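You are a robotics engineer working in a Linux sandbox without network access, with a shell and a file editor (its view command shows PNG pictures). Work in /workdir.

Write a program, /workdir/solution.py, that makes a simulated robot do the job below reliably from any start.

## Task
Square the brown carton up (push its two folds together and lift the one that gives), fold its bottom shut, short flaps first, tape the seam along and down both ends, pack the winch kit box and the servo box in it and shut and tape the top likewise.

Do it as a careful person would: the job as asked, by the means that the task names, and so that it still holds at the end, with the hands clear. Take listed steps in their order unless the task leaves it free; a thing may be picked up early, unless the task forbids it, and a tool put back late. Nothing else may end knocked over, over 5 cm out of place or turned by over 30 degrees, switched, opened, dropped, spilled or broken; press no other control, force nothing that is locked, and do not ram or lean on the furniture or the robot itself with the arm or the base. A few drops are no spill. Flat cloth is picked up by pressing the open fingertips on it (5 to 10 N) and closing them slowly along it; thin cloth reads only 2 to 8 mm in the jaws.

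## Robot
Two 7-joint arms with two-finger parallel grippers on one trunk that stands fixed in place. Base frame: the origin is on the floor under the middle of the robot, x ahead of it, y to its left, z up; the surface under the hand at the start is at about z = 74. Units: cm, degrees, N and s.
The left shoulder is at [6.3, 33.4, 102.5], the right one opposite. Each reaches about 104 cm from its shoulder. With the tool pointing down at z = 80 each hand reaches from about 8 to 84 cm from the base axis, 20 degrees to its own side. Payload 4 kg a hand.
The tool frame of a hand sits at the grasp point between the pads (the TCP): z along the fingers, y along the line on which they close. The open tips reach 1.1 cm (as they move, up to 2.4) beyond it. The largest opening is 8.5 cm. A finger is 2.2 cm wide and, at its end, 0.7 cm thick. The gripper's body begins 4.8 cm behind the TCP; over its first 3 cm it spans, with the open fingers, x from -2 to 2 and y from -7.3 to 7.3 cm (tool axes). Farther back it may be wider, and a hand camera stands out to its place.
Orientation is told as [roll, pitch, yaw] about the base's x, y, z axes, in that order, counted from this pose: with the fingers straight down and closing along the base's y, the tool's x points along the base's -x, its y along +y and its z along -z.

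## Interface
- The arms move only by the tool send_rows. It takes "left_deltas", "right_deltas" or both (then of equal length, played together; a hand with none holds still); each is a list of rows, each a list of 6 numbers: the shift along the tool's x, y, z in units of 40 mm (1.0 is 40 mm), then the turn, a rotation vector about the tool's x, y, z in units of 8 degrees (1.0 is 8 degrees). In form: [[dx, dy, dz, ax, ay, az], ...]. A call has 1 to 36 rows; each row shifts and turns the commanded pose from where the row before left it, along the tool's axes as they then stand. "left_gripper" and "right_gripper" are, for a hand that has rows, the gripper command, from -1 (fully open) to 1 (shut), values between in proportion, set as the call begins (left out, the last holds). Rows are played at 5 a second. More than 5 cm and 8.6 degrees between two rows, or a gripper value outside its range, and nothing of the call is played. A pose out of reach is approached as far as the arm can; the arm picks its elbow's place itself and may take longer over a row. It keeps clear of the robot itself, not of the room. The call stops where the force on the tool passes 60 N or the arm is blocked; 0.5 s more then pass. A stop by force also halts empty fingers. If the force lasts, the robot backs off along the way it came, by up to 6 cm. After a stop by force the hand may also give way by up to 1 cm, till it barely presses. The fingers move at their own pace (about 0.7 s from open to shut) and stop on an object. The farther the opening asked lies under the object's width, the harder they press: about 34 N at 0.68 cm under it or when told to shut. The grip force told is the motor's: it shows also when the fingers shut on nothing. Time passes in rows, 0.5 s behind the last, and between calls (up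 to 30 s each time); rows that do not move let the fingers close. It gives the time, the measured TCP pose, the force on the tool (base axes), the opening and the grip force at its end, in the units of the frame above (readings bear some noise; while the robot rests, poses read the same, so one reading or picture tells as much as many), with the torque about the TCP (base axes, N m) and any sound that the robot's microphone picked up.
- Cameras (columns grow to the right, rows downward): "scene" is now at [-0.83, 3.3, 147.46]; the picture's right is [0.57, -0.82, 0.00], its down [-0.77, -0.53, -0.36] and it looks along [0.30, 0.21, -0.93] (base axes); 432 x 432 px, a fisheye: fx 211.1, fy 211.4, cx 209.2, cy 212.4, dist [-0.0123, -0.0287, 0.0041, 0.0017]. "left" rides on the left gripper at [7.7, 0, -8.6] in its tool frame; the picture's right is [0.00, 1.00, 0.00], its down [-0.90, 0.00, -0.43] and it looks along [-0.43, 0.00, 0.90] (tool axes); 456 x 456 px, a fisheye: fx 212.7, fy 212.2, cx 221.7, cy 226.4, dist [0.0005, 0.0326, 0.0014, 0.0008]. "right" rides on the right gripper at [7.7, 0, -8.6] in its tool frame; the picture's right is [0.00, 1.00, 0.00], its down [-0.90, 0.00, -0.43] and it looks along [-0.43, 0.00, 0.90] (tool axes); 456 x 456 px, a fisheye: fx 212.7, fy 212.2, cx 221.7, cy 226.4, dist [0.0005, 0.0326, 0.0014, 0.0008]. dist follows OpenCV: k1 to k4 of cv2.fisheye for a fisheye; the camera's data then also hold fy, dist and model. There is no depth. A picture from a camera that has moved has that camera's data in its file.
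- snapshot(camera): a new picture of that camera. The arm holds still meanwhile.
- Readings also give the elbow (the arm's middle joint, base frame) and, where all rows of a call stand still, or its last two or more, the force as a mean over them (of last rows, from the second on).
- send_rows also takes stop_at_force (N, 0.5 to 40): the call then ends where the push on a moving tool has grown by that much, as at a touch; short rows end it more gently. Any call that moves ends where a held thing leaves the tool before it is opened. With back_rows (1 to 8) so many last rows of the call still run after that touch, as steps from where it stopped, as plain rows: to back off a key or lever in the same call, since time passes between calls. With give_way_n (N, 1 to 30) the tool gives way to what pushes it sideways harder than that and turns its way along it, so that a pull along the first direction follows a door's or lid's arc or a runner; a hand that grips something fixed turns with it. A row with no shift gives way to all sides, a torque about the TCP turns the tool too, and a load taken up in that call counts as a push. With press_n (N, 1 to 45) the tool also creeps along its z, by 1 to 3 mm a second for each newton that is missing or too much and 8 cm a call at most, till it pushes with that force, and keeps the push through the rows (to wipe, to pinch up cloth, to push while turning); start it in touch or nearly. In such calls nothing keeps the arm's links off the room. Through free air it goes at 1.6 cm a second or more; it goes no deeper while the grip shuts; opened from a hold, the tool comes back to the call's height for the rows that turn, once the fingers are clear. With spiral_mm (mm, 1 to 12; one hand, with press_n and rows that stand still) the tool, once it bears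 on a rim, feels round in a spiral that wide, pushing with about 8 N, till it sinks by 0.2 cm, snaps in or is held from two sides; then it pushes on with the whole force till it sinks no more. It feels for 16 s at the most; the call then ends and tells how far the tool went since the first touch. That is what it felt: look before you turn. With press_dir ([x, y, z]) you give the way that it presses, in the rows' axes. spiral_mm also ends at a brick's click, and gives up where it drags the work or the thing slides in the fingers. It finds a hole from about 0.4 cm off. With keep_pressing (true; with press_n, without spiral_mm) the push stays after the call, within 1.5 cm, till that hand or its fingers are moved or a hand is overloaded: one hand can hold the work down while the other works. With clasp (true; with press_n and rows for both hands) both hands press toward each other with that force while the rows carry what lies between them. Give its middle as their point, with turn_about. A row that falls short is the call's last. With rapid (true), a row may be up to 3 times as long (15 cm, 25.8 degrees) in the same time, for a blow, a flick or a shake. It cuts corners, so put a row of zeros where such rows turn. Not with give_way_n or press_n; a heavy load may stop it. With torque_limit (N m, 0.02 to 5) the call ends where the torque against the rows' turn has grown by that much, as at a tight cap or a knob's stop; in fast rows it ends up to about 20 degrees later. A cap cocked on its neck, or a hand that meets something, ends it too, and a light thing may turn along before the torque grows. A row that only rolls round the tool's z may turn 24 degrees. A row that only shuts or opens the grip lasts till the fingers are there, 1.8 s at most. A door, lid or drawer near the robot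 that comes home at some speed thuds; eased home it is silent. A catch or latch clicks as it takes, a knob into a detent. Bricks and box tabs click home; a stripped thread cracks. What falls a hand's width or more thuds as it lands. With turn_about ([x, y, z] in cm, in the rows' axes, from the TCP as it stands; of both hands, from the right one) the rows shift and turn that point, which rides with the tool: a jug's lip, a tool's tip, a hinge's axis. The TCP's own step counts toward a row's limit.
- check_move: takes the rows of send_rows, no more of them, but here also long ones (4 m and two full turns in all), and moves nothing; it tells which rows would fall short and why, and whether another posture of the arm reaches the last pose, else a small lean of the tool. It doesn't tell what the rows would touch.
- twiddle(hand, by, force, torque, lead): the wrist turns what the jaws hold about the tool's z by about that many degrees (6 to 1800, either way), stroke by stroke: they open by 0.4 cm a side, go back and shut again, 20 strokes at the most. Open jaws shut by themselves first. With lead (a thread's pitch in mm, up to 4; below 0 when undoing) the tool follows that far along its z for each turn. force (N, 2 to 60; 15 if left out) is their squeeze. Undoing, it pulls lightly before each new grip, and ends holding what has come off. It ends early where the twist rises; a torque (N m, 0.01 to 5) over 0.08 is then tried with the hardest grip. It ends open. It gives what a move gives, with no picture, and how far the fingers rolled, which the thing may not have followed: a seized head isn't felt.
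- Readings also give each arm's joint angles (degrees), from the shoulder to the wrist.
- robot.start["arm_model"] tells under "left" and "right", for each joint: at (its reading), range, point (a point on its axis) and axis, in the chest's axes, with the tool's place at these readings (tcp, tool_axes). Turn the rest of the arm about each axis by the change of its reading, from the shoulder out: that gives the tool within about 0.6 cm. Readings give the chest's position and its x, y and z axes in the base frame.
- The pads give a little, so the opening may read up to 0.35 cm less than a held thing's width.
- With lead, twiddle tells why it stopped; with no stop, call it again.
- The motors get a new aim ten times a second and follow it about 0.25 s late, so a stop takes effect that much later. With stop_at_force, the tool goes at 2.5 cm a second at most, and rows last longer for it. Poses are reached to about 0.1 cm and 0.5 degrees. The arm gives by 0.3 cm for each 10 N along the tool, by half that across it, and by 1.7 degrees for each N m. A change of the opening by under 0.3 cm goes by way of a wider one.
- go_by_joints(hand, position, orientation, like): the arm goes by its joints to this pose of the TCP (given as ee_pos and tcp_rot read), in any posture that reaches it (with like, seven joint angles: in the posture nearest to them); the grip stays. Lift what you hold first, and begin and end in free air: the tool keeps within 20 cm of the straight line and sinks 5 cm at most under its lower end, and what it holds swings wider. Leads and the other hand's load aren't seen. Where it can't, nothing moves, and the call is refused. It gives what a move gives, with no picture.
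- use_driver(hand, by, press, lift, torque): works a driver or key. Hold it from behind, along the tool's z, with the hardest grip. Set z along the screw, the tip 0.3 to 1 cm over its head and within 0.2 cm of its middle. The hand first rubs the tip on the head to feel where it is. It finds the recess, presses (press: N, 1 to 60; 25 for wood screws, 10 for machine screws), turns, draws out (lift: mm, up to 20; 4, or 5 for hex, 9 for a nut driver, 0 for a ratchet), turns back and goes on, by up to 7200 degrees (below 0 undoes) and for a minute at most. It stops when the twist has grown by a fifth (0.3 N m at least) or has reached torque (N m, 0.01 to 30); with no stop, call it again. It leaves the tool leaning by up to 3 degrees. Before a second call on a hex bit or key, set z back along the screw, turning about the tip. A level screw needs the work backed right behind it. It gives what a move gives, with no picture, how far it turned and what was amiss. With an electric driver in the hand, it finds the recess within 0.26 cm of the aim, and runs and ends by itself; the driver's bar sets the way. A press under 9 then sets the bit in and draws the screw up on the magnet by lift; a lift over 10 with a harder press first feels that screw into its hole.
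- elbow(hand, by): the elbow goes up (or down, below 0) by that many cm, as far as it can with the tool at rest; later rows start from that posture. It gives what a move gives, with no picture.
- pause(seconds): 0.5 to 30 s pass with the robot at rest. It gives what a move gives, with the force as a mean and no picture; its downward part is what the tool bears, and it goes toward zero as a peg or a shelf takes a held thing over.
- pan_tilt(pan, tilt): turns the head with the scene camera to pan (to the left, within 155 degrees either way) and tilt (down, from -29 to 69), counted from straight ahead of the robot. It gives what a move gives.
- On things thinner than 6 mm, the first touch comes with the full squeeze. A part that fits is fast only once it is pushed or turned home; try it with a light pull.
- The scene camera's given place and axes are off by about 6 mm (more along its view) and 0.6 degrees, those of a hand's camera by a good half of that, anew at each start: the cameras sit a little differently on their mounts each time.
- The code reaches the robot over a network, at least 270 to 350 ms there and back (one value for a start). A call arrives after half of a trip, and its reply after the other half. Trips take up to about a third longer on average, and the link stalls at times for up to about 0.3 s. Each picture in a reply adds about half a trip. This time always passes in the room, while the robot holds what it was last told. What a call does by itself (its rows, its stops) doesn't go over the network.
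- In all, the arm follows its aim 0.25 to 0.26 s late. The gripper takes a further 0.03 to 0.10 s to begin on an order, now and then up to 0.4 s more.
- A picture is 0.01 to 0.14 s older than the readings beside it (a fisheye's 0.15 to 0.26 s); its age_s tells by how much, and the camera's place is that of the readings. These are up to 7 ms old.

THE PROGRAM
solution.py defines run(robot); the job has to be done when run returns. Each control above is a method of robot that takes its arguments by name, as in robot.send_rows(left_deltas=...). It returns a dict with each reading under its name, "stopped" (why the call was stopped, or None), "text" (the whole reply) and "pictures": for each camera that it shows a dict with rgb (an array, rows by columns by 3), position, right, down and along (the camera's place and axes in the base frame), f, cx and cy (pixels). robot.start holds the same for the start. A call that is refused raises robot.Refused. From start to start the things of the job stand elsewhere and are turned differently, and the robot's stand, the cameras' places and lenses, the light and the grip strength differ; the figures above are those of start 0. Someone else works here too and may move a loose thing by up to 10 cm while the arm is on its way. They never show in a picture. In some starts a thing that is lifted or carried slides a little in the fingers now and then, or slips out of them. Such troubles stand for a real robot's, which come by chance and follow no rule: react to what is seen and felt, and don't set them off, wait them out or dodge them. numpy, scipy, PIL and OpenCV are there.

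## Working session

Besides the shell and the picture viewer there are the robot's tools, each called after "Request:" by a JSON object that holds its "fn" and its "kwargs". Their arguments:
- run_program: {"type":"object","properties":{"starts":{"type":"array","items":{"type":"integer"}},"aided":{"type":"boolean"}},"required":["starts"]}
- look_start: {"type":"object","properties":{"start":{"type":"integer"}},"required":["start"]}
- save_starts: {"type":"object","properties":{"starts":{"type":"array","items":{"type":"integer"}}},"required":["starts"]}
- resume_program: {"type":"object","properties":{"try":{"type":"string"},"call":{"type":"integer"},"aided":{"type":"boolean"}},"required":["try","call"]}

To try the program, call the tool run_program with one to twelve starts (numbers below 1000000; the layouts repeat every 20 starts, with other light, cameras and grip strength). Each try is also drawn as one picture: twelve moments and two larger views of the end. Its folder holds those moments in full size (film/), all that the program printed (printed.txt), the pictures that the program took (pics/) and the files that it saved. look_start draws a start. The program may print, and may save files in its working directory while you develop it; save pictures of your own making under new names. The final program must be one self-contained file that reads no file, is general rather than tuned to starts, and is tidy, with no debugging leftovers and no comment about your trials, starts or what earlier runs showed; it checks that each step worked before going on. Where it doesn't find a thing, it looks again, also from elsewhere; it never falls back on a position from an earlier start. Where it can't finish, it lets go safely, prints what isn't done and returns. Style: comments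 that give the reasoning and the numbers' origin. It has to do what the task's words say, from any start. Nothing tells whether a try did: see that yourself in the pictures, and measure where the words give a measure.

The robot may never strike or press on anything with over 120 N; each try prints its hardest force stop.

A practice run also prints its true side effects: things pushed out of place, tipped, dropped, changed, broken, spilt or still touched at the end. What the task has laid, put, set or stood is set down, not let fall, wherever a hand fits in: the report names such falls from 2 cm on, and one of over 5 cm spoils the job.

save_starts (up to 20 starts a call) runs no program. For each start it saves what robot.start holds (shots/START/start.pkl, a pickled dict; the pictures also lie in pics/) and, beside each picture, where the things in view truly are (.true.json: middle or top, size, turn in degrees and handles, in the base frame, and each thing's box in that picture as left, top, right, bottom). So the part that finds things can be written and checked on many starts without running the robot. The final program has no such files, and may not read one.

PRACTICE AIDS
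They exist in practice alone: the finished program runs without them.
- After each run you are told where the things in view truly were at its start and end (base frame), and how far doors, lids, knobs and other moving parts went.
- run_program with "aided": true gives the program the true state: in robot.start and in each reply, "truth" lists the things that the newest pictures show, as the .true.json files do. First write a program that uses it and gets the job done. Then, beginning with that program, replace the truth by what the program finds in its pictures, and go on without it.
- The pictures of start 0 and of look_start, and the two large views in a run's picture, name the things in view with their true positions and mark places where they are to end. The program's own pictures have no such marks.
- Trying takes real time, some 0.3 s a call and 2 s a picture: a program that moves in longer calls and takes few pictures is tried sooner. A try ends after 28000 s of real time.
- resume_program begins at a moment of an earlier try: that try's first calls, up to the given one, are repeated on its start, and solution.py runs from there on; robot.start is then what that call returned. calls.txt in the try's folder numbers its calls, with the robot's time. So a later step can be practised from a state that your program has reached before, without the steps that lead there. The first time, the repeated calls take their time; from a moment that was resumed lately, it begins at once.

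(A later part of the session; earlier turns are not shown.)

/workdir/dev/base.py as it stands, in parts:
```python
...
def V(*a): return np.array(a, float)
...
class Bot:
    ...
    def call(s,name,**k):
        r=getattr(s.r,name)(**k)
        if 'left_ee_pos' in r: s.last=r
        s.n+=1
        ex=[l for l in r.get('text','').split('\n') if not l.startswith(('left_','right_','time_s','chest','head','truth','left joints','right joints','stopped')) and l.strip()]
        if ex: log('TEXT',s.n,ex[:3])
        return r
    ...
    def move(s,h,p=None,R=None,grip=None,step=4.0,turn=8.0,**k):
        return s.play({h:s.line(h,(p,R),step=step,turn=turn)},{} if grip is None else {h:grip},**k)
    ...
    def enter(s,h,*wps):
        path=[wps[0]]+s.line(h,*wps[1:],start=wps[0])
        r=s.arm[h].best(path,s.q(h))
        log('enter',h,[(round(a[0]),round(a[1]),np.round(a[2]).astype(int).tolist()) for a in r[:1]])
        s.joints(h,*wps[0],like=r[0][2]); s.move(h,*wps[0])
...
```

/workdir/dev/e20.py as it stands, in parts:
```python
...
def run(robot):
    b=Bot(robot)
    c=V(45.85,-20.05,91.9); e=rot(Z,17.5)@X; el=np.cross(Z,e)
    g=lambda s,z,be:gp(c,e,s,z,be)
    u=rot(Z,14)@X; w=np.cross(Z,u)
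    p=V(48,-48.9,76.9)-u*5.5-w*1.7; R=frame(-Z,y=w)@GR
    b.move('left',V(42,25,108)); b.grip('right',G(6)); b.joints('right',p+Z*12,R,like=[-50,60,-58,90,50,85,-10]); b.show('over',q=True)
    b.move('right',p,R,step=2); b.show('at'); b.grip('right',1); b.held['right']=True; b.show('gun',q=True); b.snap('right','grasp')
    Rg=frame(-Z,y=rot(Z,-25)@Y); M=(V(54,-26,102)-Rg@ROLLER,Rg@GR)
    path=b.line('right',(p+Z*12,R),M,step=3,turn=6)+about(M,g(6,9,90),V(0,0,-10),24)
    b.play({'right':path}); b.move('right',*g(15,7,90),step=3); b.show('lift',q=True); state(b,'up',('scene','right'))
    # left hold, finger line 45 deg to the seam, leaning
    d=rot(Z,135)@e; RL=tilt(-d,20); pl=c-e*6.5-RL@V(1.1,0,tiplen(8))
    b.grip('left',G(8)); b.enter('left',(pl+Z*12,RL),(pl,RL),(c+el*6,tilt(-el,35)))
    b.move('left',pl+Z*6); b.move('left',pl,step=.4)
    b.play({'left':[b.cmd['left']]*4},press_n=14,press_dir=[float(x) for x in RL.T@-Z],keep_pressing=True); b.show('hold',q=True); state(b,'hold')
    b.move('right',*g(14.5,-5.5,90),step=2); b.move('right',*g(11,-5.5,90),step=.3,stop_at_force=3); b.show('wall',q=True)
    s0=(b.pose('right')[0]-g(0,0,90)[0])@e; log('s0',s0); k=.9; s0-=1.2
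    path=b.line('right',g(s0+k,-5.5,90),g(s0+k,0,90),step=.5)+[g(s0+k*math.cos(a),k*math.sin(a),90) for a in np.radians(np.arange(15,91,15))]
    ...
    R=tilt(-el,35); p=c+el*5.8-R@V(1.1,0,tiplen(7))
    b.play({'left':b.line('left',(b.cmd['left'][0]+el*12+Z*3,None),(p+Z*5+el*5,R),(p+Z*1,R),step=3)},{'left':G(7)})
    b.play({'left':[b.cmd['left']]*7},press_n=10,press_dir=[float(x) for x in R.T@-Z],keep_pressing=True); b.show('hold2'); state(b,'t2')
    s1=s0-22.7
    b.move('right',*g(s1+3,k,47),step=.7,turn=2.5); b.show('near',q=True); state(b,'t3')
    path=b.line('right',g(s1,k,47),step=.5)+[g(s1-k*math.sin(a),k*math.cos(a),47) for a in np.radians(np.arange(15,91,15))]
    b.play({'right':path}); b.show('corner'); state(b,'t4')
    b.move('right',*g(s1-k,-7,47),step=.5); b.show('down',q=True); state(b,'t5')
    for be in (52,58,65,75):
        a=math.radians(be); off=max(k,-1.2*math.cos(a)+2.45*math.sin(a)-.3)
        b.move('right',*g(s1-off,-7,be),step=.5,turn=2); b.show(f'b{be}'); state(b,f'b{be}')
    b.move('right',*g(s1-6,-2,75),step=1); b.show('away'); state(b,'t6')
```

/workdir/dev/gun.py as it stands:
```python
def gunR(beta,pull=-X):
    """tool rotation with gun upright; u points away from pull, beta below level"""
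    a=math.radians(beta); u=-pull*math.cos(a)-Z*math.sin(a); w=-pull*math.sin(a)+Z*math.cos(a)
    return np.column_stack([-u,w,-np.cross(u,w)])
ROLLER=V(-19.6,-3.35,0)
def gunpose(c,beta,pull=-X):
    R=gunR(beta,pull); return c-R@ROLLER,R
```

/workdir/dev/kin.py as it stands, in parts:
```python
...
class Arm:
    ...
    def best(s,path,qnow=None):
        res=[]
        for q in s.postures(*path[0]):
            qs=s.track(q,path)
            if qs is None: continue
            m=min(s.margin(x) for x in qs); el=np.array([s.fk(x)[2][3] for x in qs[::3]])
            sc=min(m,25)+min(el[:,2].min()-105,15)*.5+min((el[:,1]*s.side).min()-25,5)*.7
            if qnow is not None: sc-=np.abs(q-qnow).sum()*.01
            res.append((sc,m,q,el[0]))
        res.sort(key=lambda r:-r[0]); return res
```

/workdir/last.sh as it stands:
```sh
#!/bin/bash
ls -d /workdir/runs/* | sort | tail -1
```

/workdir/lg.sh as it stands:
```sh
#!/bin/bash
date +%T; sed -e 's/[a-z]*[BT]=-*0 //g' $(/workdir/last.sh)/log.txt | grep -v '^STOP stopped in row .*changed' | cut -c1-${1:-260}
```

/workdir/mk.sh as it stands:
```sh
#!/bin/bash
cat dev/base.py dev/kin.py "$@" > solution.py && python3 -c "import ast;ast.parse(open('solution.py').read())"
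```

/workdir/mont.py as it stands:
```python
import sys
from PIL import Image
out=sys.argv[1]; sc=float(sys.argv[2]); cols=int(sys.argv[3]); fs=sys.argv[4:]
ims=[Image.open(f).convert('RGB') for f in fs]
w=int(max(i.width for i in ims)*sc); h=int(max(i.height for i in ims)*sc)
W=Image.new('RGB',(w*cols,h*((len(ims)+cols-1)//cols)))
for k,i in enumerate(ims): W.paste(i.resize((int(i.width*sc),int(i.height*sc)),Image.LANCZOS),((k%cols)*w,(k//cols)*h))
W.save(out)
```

View /workdir/tmp/m.png

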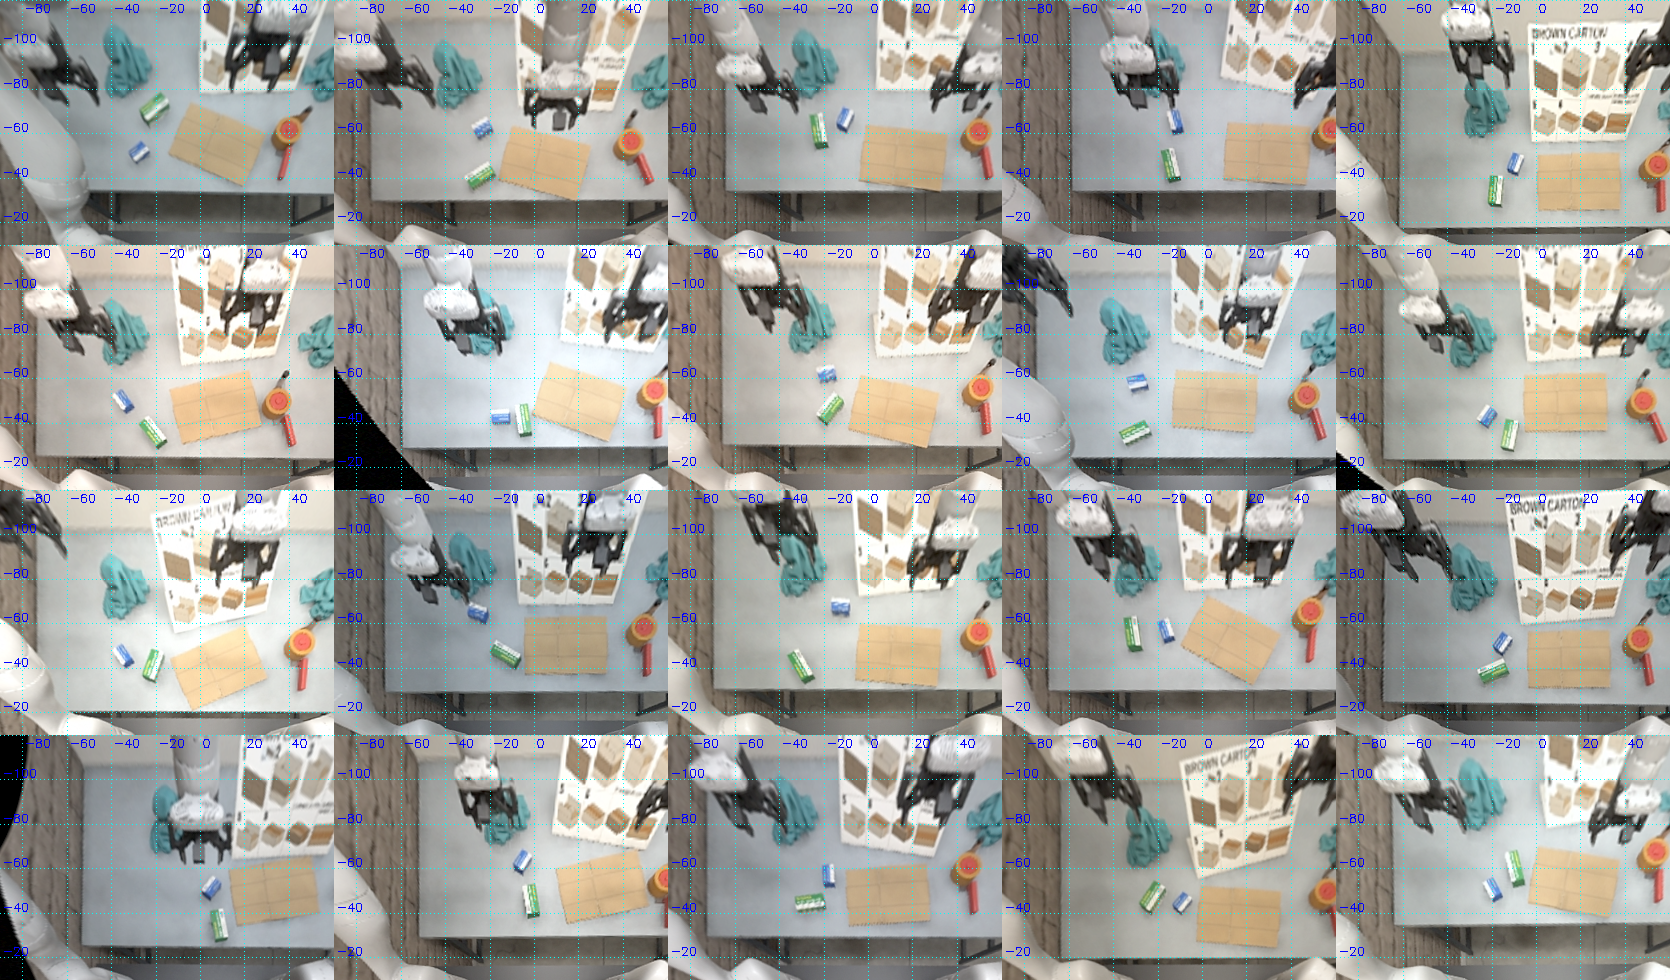

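```bash
cd /workdir; python3 - <<'E'
s=open('dev/kin.py').read()
s=s.replace("            if qnow is not None:","            if s.side>0: sc-=3*max(0,el[:,1].max()-42)\n            if qnow is not None:")
open('dev/kin.py','w').write(s)
s=open('dev/base.py').read()
s=s.replace("'left joints','right joints','stopped'","'left joints','right joints','stopped','stops so far'")
open('dev/base.py','w').write(s)
s=open('dev/e20.py').read()
s=s.replace("b.move('left',V(42,25,108));","b.enter('left',(V(45,18,104),b.cmd['left'][1]));")
s=s.replace("(p+Z*12,R),M,","(p+Z*8,R),(V(38,p[1],102),R),M,")
open('dev/e20.py','w').write(s)
E
./mk.sh dev/gun.py dev/e20.py
```

```text
(no output)
```

Request:
{"fn": "resume_program", "kwargs": {"try": "runs/027_start12", "call": 111, "aided": true}}

```text
start 12: the program ran to its end; ended at 399 s after 46 calls; force stops 0; side effects: carton front bottom is still touched; tape gun is still touched; carton back bottom is still touched; picture: runs/031_start12/film.png
truly, at the start (base frame, cm): brown carton middle [45.1, -6.7, 74.2], turned -95.0 degrees; winch kit box middle [37.9, 28.0, 76.2], turned 30.0 degrees; brown carton inside top [40.6, -6.3, 81.8], turned -95.0 degrees; servo box middle [63.9, 11.1, 75.8], turned 85.0 degrees; brown carton back top flap middle [52.7, -22.4, 75.1], turned to 0.0 degrees (shut 90.0, open 0.0); brown carton back wall middle [43.8, -21.6, 75.1], turned to 178.0 degrees (shut 90.0, open 0.0); brown carton front top flap middle [53.9, -7.4, 74.2], turned to 0.0 degrees (shut 90.0, open 0.0); brown carton left top flap middle [53.8, -3.9, 74.8], turned to 0.0 degrees (shut 90.0, open 0.0); brown carton back bottom flap middle [35.0, -20.9, 75.1], turned to 0.0 degrees (shut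 90.0, open 0.0); brown carton left wall middle [45.4, -3.2, 74.8], turned to 2.0 degrees (shut 90.0, open 0.0); brown carton front bottom flap middle [36.2, -6.0, 74.2], turned to 0.0 degrees (shut 90.0, open 0.0); brown carton left bottom flap middle [36.9, -2.5, 74.8], turned to 0.0 degrees (shut 90.0, open 0.0); carton leaflet middle [82.1, -16.5, 87.3], turned -84.0 degrees; red tape gun middle [48.0, -48.9, 76.9], turned 14.0 degrees; teal club t-shirt middle [80.1, 28.1, 77.8]
truly, at the end (base frame, cm): winch kit box middle [37.9, 28.0, 76.2], turned 30.0 degrees; brown carton inside top [47.4, -11.0, 91.1], turned 21.0 degrees; servo box middle [63.9, 11.1, 75.8], turned 85.0 degrees; brown carton left bottom flap middle [40.2, -13.6, 91.2], turned to 91.3 degrees (shut 90.0, open 0.0); brown carton front bottom flap middle [48.8, -14.6, 91.7], turned to 90.3 degrees (shut 90.0, open 0.0); brown carton back bottom flap middle [45.4, -7.1, 93.6], turned to 60.5 degrees (shut 90.0, open 0.0); red tape gun middle [29.8, -24.9, 105.1], turned 28.0 degrees; brown carton left wall middle [36.7, -15.1, 86.6], turned to 91.8 degrees (shut 90.0, open 0.0); brown carton back wall middle [44.2, -4.0, 86.6], turned to 88.2 degrees (shut 90.0, open 0.0); brown carton left top flap middle [36.7, -15.1, 78.1], turned to -0.0 degrees (shut 90.0, open 0.0); brown carton back top flap middle [44.4, -4.5, 77.8], turned to 6.8 degrees (shut 90.0, open 0.0); carton leaflet middle [82.1, -16.5, 87.3], turned -84.0 degrees
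truly, parts that move: brown carton back top flap turns from 90 (shut) to 0 (open) degrees: 0 at the start, 0 to 11.1 on the way, 6.8 at the end; brown carton back wall turns from 90 (shut) to 0 (open) degrees: 178 at the start, 87.6 to 178 on the way, 88.2 at the end; brown carton front top flap turns from 90 (shut) to 0 (open) degrees: 0 at the start, -0.9 to 1.1 on the way, -0.9 at the end; brown carton left top flap turns from 90 (shut) to 0 (open) degrees: 0 at the start, 0 to 0 on the way, -0 at the end; brown carton back bottom flap turns from 90 (shut) to 0 (open) degrees: 0 at the start, 0 to 66.3 on the way, 60.5 at the end; brown carton left wall turns from 90 (shut) to 0 (open) degrees: 2 at the start, 2 to 92.4 on the way, 91.8 at the end; brown carton front bottom flap turns from 90 (shut) to 0 (open) degrees: 0 at the start, 0 to 90.3 on the way, 90.3 at the end; brown carton left bottom flap turns from 90 (shut) to 0 (open) degrees: 0 at the start, 0 to 91.4 on the way, 91.3 at the end
```

```bash
cd /workdir; ./lg.sh 200
```

```text
20:10:51
enter left [(32, 39, [-25, 10, -29, 106, -28, 57, -96])]
[over] #4 L [45.0, 18.0, 104.0] F[1.0, 0.9, -1.0] g0.03 q[-26, 10, -30, 106, -28, 57, -97] R [43.0, -51.9, 88.9] F[-0.1, -1.1, 0.0] g6.0 q[-51, 51, -59, 89, 45, 87, -3]
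[at] #5 L [45.0, 18.0, 104.0] F[-0.1, -0.1, 0.4] g0.03 R [43.0, -52.1, 77.0] F[-0.4, 0.9, 0.5] g6.0
[gun] #6 L [45.0, 18.0, 104.0] F[0.3, 0.3, 0.1] g0.03 q[-26, 10, -30, 106, -28, 57, -97] R [43.1, -52.1, 77.1] F[-1.2, 0.4, -0.3] g2.21 q[-49, 61, -53, 94, 54, 76, -9]
[lift] #9 L [45.0, 17.9, 104.0] F[0.3, -0.6, 0.0] g0.03 q[-26, 10, -30, 106, -28, 57, -97] R [63.3, -14.4, 118.4] F[1.4, -0.4, -4.3] g2.21 q[-26, 77, -63, 48, -48, 94, -82]
<up> backB=45 backT=2 backW=93 frontB=46 frontT=-1 leftB=91 leftW=87 rightB=90 | [46.4, -22.1, 86.6] yaw 26.0 tilt 90
enter left [(20, 31, [40, 48, -65, 56, -120, -86, -61])]
[hold] #15 L [40.2, -22.4, 93.9] F[0.6, 0.0, 11.1] g8.13 q[38, 54, -60, 69, -116, -74, -70] R [63.3, -14.5, 118.4] F[0.4, -0.7, -4.0] g2.21 q[-26, 77, -63, 48, -48, 94, -82]
<hold> backB=50 backT=1 backW=93 frontB=85 leftB=91 leftW=87 
[wall] #17 L [40.2, -22.5, 93.3] F[0.6, -2.1, 12.9] g8.17 q[37, 54, -60, 70, -115, -72, -71] R [60.4, -15.4, 105.9] F[1.0, 0.9, -4.1] g2.21 q[-30, 85, -60, 57, -42, 93, -67]
s0 11.871163637554075
[top] #19 L [40.2, -22.5, 93.3] F[1.3, -1.1, 12.8] g8.17 R [52.0, -18.1, 112.9] F[0.7, 1.7, 5.1] g2.21
<t1> backB=57 backT=4 backW=93 frontB=90 leftB=91 leftW=87 
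[hold2] #23 L [44.1, -14.4, 94.2] F[1.4, -2.1, 6.7] g7.06 R [52.0, -18.2, 112.8] F[-0.9, -0.1, 4.1] g2.21
<t2> backB=62 backT=10 backW=90 frontB=87 leftB=91 leftW=90 
[near] #25 L [43.9, -14.6, 93.7] F[-1.1, -2.1, 10.1] g7.12 q[2, 57, -79, 99, -105, -44, -30] R [26.9, -26.2, 109.8] F[-0.2, 0.3, -2.3] g2.2 q[-68, 76, -72, 112, -23, 87, -23]
<t3> backB=66 backT=11 backW=90 frontB=90 leftB=91 leftW=90 
[corner] #26 L [43.9, -14.6, 93.7] F[-1.2, -1.9, 10.7] g7.12 R [23.2, -27.2, 108.4] F[-0.7, 0.1, -4.2] g2.2
<t4> backB=66 backT=11 backW=90 frontB=90 leftB=91 leftW=90 
[down] #27 L [44.5, -14.2, 93.7] F[5.1, 3.8, 8.6] g7.12 q[1, 57, -79, 99, -105, -44, -30] R [22.3, -27.3, 102.7] F[-15.2, -9.3, 21.2] g2.83 q[-72, 85, -66, 117, -12, 85, -14]
<t5> backB=66 backT=7 backW=88 frontB=90 leftB=91 leftW=92 
LAG right 1.7 [-70.2, 83.1, -65.3, 116.1, -15.2, 85.0, -17.5] 
[b52] #28 L [44.4, -14.1, 93.7] F[3.7, 4.8, 8.0] g7.12 R [23.5, -26.8, 103.8] F[-20.3, -10.8, 26.3] g2.92
<b52> backB=66 backT=8 backW=88 frontB=90 leftB=91 leftW=92 
STOP stopped in row 4 (left hand): the held thing left the tool; the comman
[b58] #29 L [44.3, -14.4, 93.8] F[2.6, -1.6, 10.2] g7.08 R [24.8, -26.5, 104.2] F[-0.1, 0.0, -4.8] g2.23
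<b58> backB=60 backT=7 backW=88 frontB=90 leftB=91 leftW=92 
[b65] #30 L [44.2, -14.5, 93.8] F[3.1, -0.6, 10.5] g7.08 R [28.0, -25.7, 104.1] F[-0.1, 0.1, -4.4] g2.23
<b65> backB=60 backT=7 backW=88 frontB=90 leftB=91 leftW=92 
[b75] #31 L [44.2, -14.5, 93.8] F[2.8, -0.2, 11.6] g7.08 R [30.8, -24.7, 104.8] F[-0.4, -0.5, -4.0] g2.23
<b75> backB=60 backT=7 backW=88 frontB=90 leftB=91 leftW=92 
[away] #32 L [44.2, -14.5, 93.8] F[2.3, -0.3, 11.3] g7.08 R [27.1, -26.2, 109.7] F[1.3, -0.3, -3.9] g2.23
<t6> backB=60 backT=7 backW=88 frontB=90 leftB=91 leftW=92 
```

View /workdir/runs/031_start12/film.png

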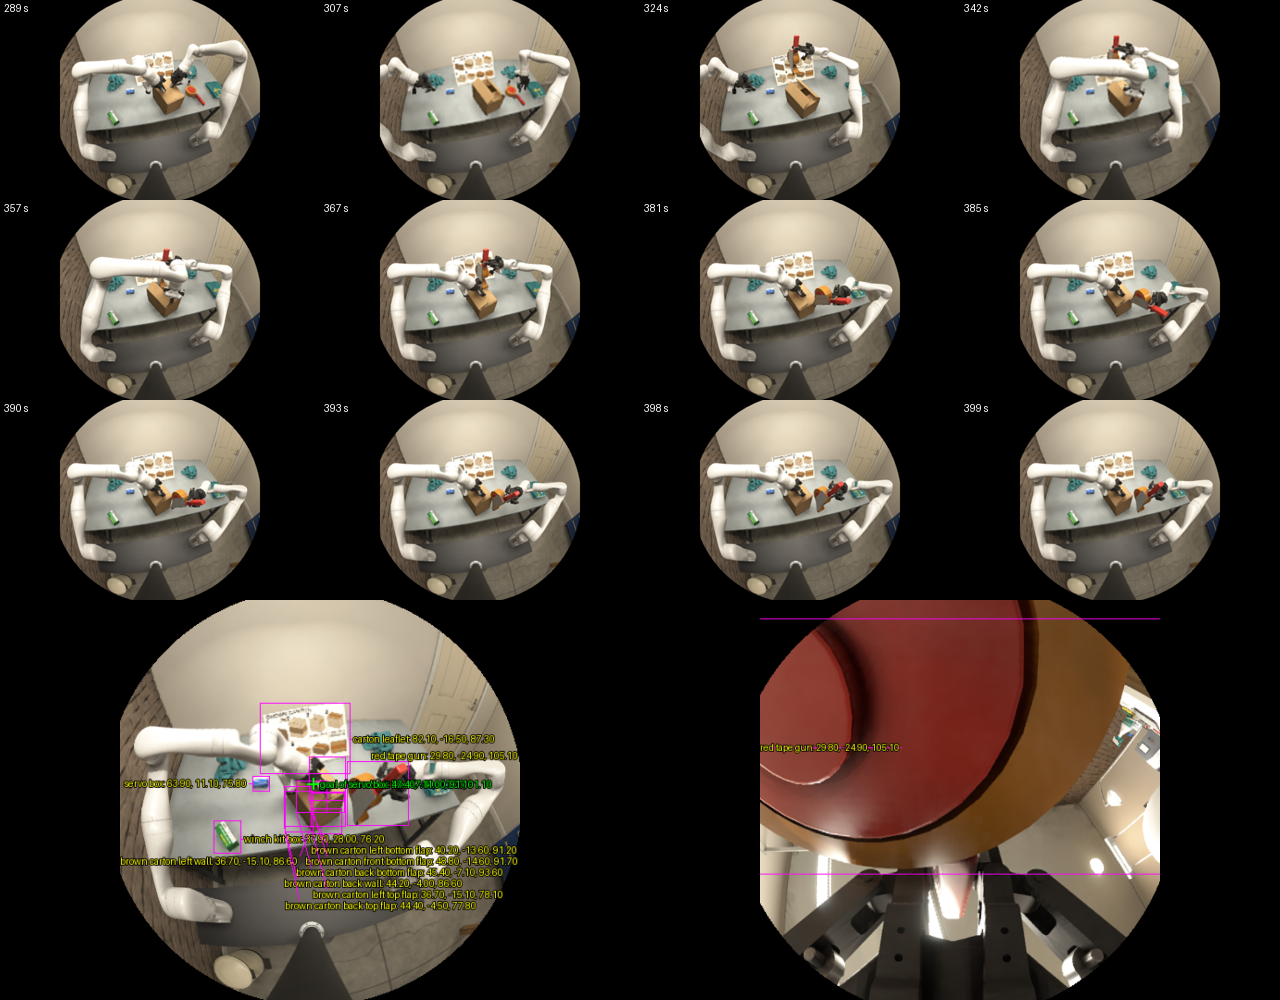

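```bash
cd /workdir; ls runs/*/*.png tmp/*.png | grep -i -E "gun|g[0-9]" | head -30; ls tmp
```

```text
runs/002_start4/g0.png
runs/002_start4/g1.png
runs/002_start4/g2.png
runs/002_start4/g3.png
runs/002_start4/g4.png
runs/002_start4/g5.png
runs/002_start4/g6.png
runs/010_start11/drag0_left.png
runs/010_start11/drag1_left.png
runs/010_start11/drag2_left.png
a.png
all_left.png
all_right.png
all_scene.png
b.png
k1.py
k2.py
k3.py
k3a.txt
k3b.txt
k3c.txt
k4.py
k5.py
k6.py
k7.py
k8.py
lay.png
m.png
w.py
```

```bash
cd /workdir; python3 mont.py tmp/m.png 1.0 4 runs/002_start4/g[0-6].png; ls runs/002_start4/*.pkl
```

```text
runs/002_start4/g0.pkl
runs/002_start4/g1.pkl
runs/002_start4/g2.pkl
runs/002_start4/g3.pkl
runs/002_start4/g4.pkl
runs/002_start4/g5.pkl
runs/002_start4/g6.pkl
runs/002_start4/l0.pkl
runs/002_start4/l1.pkl
runs/002_start4/l2.pkl
runs/002_start4/l3.pkl
runs/002_start4/s0.pkl
```

View /workdir/tmp/m.png

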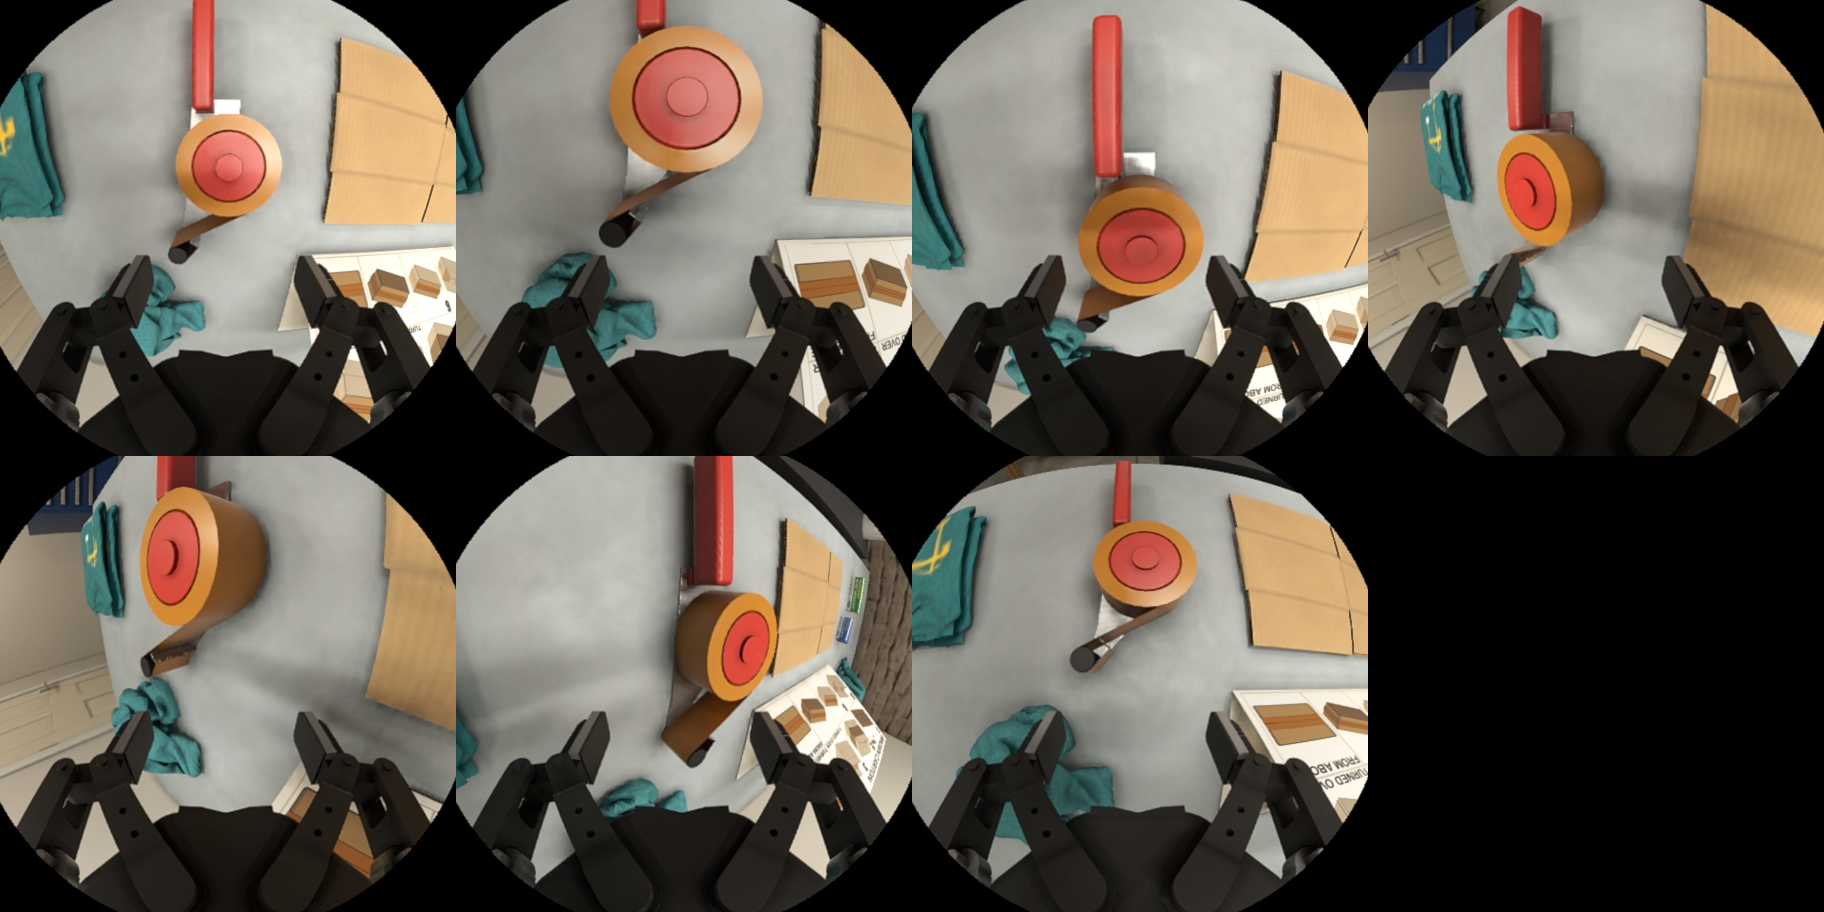

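```bash
cd /workdir; python3 mont.py tmp/m.png 1.7 2 runs/002_start4/l[0-3].png
```

```text
(no output)
```

View /workdir/tmp/m.png

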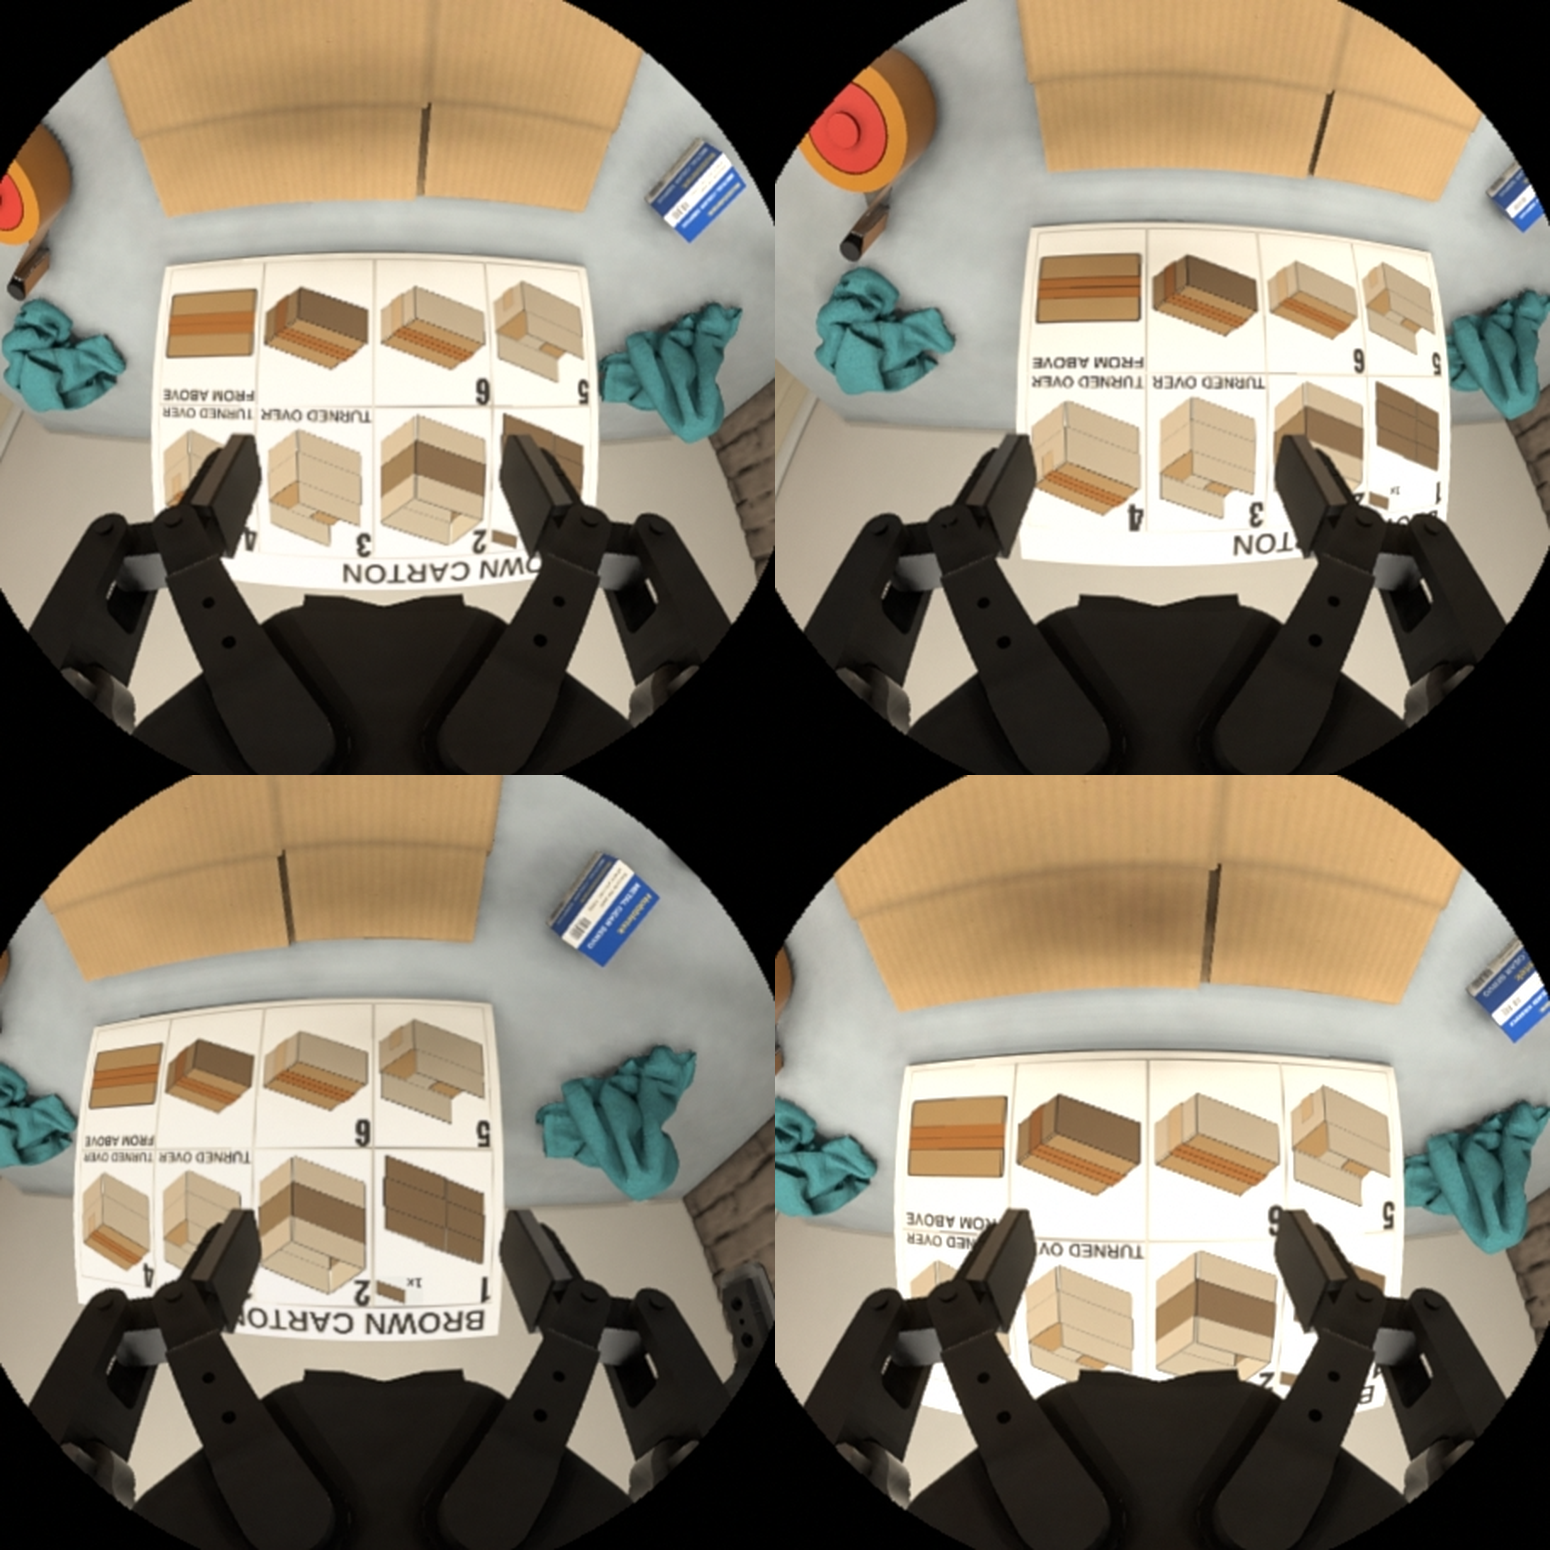

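```bash
cd /workdir; python3 - <<'E'
s=open('dev/e20.py').read()
s=s.replace("V(54,-26,102)","V(54,-26,106)").replace("V(38,p[1],102)","V(36,p[1]+3,102)").replace("g(6,9,90)","g(4,14,90)").replace("g(15,7,90)","g(15,9,90)")
s=s.replace(",47)",",38)").replace("-7,38","-6.5,38").replace("(52,58,65,75)","(45,52,58,65,75)").replace("g(s1-off,-7,be)","g(s1-off,-6.5,be)")
s=s.replace("off=max(k,-1.2*math.cos(a)+2.45*math.sin(a)-.3)","off=max(k,-1.2*math.cos(a)+2.45*math.sin(a)+.2,-10.5*math.cos(a)+5.95*math.sin(a)+(5.6**2-min(5.6,10.5*math.sin(a)+5.95*math.cos(a)-6.5)**2)**.5)")
open('dev/e20.py','w').write(s)
E
./mk.sh dev/gun.py dev/e20.py
```

```text
(no output)
```

Request:
{"fn": "resume_program", "kwargs": {"try": "runs/027_start12", "call": 111, "aided": true}}

```text
start 12: the program ran to its end; ended at 404 s after 48 calls; force stops 0; side effects: carton front top is still touched; tape gun is still touched; picture: runs/032_start12/film.png
truly, at the start (base frame, cm): brown carton middle [45.1, -6.7, 74.2], turned -95.0 degrees; winch kit box middle [37.9, 28.0, 76.2], turned 30.0 degrees; brown carton inside top [40.6, -6.3, 81.8], turned -95.0 degrees; servo box middle [63.9, 11.1, 75.8], turned 85.0 degrees; brown carton back top flap middle [52.7, -22.4, 75.1], turned to 0.0 degrees (shut 90.0, open 0.0); brown carton back wall middle [43.8, -21.6, 75.1], turned to 178.0 degrees (shut 90.0, open 0.0); brown carton front top flap middle [53.9, -7.4, 74.2], turned to 0.0 degrees (shut 90.0, open 0.0); brown carton left top flap middle [53.8, -3.9, 74.8], turned to 0.0 degrees (shut 90.0, open 0.0); brown carton back bottom flap middle [35.0, -20.9, 75.1], turned to 0.0 degrees (shut 90.0, open 0.0); brown carton left wall middle [45.4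, -3.2, 74.8], turned to 2.0 degrees (shut 90.0, open 0.0); brown carton front bottom flap middle [36.2, -6.0, 74.2], turned to 0.0 degrees (shut 90.0, open 0.0); brown carton left bottom flap middle [36.9, -2.5, 74.8], turned to 0.0 degrees (shut 90.0, open 0.0); carton leaflet middle [82.1, -16.5, 87.3], turned -84.0 degrees; red tape gun middle [48.0, -48.9, 76.9], turned 14.0 degrees; teal club t-shirt middle [80.1, 28.1, 77.8]
truly, at the end (base frame, cm): winch kit box middle [37.9, 28.0, 76.2], turned 30.0 degrees; brown carton inside top [27.8, -22.9, 91.1], turned -18.0 degrees; servo box middle [63.9, 11.1, 75.8], turned 85.0 degrees; red tape gun middle [29.6, -25.0, 104.4], turned 24.0 degrees; brown carton right bottom flap middle [35.3, -25.1, 90.4], turned to 103.8 degrees (shut 90.0, open 0.0); brown carton back bottom flap middle [30.2, -17.4, 95.1], turned to 26.2 degrees (shut 90.0, open 0.0); brown carton back wall middle [30.7, -15.8, 86.6], turned to 92.6 degrees (shut 90.0, open 0.0); brown carton front bottom flap middle [26.4, -27.1, 93.7], turned to 58.4 degrees (shut 90.0, open 0.0); brown carton left bottom flap middle [21.0, -20.9, 91.2], turned to 91.6 degrees (shut 90.0, open 0.0); brown carton back top flap middle [30.6, -16.1, 77.8], turned to 5.7 degrees (shut 90.0, open 0.0); brown carton left wall middle [17.4, -19.6, 86.6], turned to 87.4 degrees (shut 90.0, open 0.0); brown carton left top flap middle [17.5, -19.6, 78.1], turned to 1.4 degrees (shut 90.0, open 0.0); carton leaflet middle [82.1, -16.5, 87.3], turned -84.0 degrees
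truly, parts that move: brown carton back top flap turns from 90 (shut) to 0 (open) degrees: 0 at the start, -1.1 to 6.3 on the way, 5.7 at the end; brown carton back wall turns from 90 (shut) to 0 (open) degrees: 178 at the start, 88.5 to 178 on the way, 92.6 at the end; brown carton front top flap turns from 90 (shut) to 0 (open) degrees: 0 at the start, 0 to 9.8 on the way, 9.8 at the end; brown carton left top flap turns from 90 (shut) to 0 (open) degrees: 0 at the start, 0 to 2.1 on the way, 1.4 at the end; brown carton back bottom flap turns from 90 (shut) to 0 (open) degrees: 0 at the start, 0 to 90.6 on the way, 26.2 at the end; brown carton left wall turns from 90 (shut) to 0 (open) degrees: 2 at the start, 2 to 91.5 on the way, 87.4 at the end; brown carton front bottom flap turns from 90 (shut) to 0 (open) degrees: 0 at the start, 0 to 90.4 on the way, 58.4 at the end; brown carton left bottom flap turns from 90 (shut) to 0 (open) degrees: 0 at the start, 0 to 93.2 on the way, 91.6 at the end
```

```bash
cd /workdir; ./lg.sh 200
```

```text
20:17:27
enter left [(32, 39, [-25, 10, -29, 106, -28, 57, -96])]
[over] #4 L [45.0, 17.9, 104.0] F[0.8, 0.1, 0.0] g0.03 q[-26, 10, -31, 106, -28, 57, -98] R [43.0, -51.8, 88.9] F[0.4, -0.2, -0.8] g5.99 q[-51, 50, -59, 89, 44, 87, -3]
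[at] #5 L [45.0, 17.9, 104.0] F[0.7, -0.6, -0.2] g0.03 R [43.1, -52.1, 76.9] F[-0.2, 0.3, 0.6] g5.99
[gun] #6 L [45.0, 17.9, 104.0] F[0.9, 0.5, 0.3] g0.03 q[-26, 10, -31, 106, -28, 57, -98] R [43.1, -52.1, 77.0] F[-0.2, 0.4, 0.2] g2.22 q[-48, 61, -52, 94, 53, 75, -9]
[lift] #9 L [45.0, 17.9, 104.0] F[0.8, 0.3, 0.5] g0.03 q[-26, 10, -31, 106, -28, 57, -98] R [63.4, -14.6, 120.4] F[0.2, -0.3, -4.0] g2.22 q[-25, 75, -61, 47, -51, 95, -82]
<up> backB=45 backT=1 backW=93 frontB=46 leftB=91 leftW=87 rightB=90 | [46.5, -22.8, 86.6] yaw 27.0 tilt 90
enter left [(20, 31, [40, 48, -65, 56, -120, -86, -61])]
[hold] #15 L [40.1, -22.3, 93.9] F[0.6, -0.1, 10.5] g8.11 q[38, 54, -60, 70, -116, -74, -70] R [63.4, -14.5, 120.4] F[-0.6, 0.9, -3.7] g2.22 q[-25, 75, -61, 48, -51, 95, -82]
<hold> backB=54 backT=3 backW=92 frontB=85 leftB=91 leftW=88 
[wall] #17 L [40.1, -22.4, 93.3] F[-0.6, -2.0, 13.1] g8.17 q[37, 54, -60, 71, -115, -72, -71] R [59.8, -15.6, 106.1] F[1.9, 0.4, -4.0] g2.22 q[-30, 83, -57, 59, -44, 94, -65]
s0 11.241799365199325
TEXT 18 ['heard: rip, rip']
[top] #19 L [39.9, -22.5, 93.3] F[-2.2, -1.2, 12.6] g8.17 R [52.4, -18.1, 112.6] F[8.2, 2.9, -1.6] g2.85
<t1> backB=58 backT=5 backW=92 frontB=90 leftB=91 leftW=88 
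LAG left 1.5 [37.2, 50.9, -61.3, 67.9, -117.9, -75.6, -68.2] 
[hold2] #23 L [44.1, -14.4, 94.6] F[-0.8, 1.7, 7.8] g7.17 R [52.0, -18.2, 112.3] F[2.0, -1.1, -6.1] g2.21
<t2> backB=81 backT=-1 backW=90 frontB=34 leftB=91 leftW=90 rightB=105 | [42.4, -26.3, 86.6] yaw 27.0 tilt 90
LAG right 2.3 [-64.0, 73.3, -70.1, 109.0, -26.3, 88.4, -18.8] 
LAG right 2.9 [-69.6, 74.3, -72.4, 114.4, -22.8, 87.6, -12.8] 
[near] #25 L [41.8, -15.9, 97.4] F[-26.4, -11.9, 23.0] g7.52 q[2, 56, -84, 97, -111, -46, -26] R [24.9, -26.5, 110.2] F[17.0, 9.1, 41.4] g2.37 q[-70, 74, -72, 114, -23, 88, -13]
<t3> backB=90 backT=3 backW=93 frontB=35 frontT=3 leftB=93 | [31.4, -28.5, 88.0] yaw 3.0 tilt 91
[corner] #26 L [44.1, -14.5, 93.2] F[-0.4, -0.2, 0.0] g7.04 R [20.2, -28.2, 106.8] F[0.1, 0.8, -0.4] g2.21
<t4> backB=50 backT=5 backW=93 frontB=44 frontT=3 leftB=92 leftT=1 leftW=87 rightB=116 
[down] #27 L [44.1, -14.4, 92.7] F[-0.6, 0.4, 0.0] g7.04 q[2, 58, -78, 99, -104, -44, -30] R [20.1, -28.1, 100.9] F[0.1, 3.3, 11.1] g2.22 q[-74, 84, -63, 118, -8, 86, -6]
<t5> backB=21 backT=5 backW=93 frontB=90 leftB=92 leftT=2 leftW=87 
[b45] #28 L [44.1, -14.4, 92.7] F[0.0, 0.3, 0.7] g7.04 R [21.9, -27.5, 102.0] F[0.0, 1.9, 4.3] g2.3
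<b45> backB=18 backT=5 backW=93 frontB=90 leftB=92 leftT=2 leftW=87 
[b52] #29 L [44.1, -14.4, 92.7] F[0.3, 0.5, -0.3] g7.04 R [23.7, -27.0, 103.2] F[1.1, 2.4, 3.0] g2.23
<b52> backB=16 backT=5 backW=93 frontB=90 leftB=92 leftT=2 leftW=87 
[b58] #30 L [44.1, -14.4, 92.7] F[0.1, -0.3, -0.7] g7.04 R [25.2, -26.6, 104.0] F[1.1, 2.0, 0.5] g2.23
<b58> backB=15 backT=5 backW=93 frontB=90 leftB=92 leftT=2 leftW=87 
[b65] #31 L [44.1, -14.4, 92.7] F[0.1, 0.4, 0.1] g7.04 R [27.0, -25.9, 104.9] F[-2.0, 0.5, -0.9] g2.23
<b65> backB=18 backT=6 backW=93 frontB=90 leftB=92 leftT=1 leftW=87 
TEXT 32 ['heard: snap']
[b75] #32 L [44.1, -14.5, 92.7] F[-0.6, -0.1, 0.7] g7.04 R [27.5, -26.0, 105.6] F[3.1, 1.9, 2.8] g2.23
<b75> backB=16 backT=4 backW=93 frontB=90 leftB=92 leftT=1 leftW=87 
[away] #33 L [44.1, -14.5, 92.7] F[0.1, -1.1, -0.4] g7.04 R [26.5, -26.2, 109.8] F[0.6, -1.1, -3.7] g2.19
<t6> backB=26 backT=6 backW=93 frontB=58 leftB=92 leftT=1 leftW=87 rightB=104 
```

```bash
cd /workdir; ls runs/032_start12/film; python3 - <<'E'
from PIL import Image
import glob
fs=sorted(glob.glob('/workdir/runs/032_start12/film/*.png'))[:8]
ims=[Image.open(f) for f in fs]; print(ims[0].size)
w,h=ims[0].size
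out=Image.new('RGB',(4*440,2*400))
for i,im in enumerate(ims): out.paste(im.crop((int(w*.3),int(h*.15),int(w*.85),int(h*.65))).resize((440,400),Image.LANCZOS),(i%4*440,i//4*400))
out.save('/workdir/tmp/m.png')
E
sed -n 112,122p runs/032_start12/calls.txt
```

```text
00_289s.png
01_324s.png
02_324s.png
03_345s.png
04_359s.png
05_380s.png
06_384s.png
07_391s.png
08_393s.png
09_398s.png
10_401s.png
11_404s.png
(640, 400)
112 299.9 s go_by_joints
113 300.9 s send_rows
114 302.6 s send_rows
115 306.7 s go_by_joints
116 308.7 s send_rows
117 310.4 s send_rows
118 310.7 s snapshot
119 319.1 s send_rows
120 321.9 s send_rows
121 324.1 s send_rows
122 324.4 s snapshot
```

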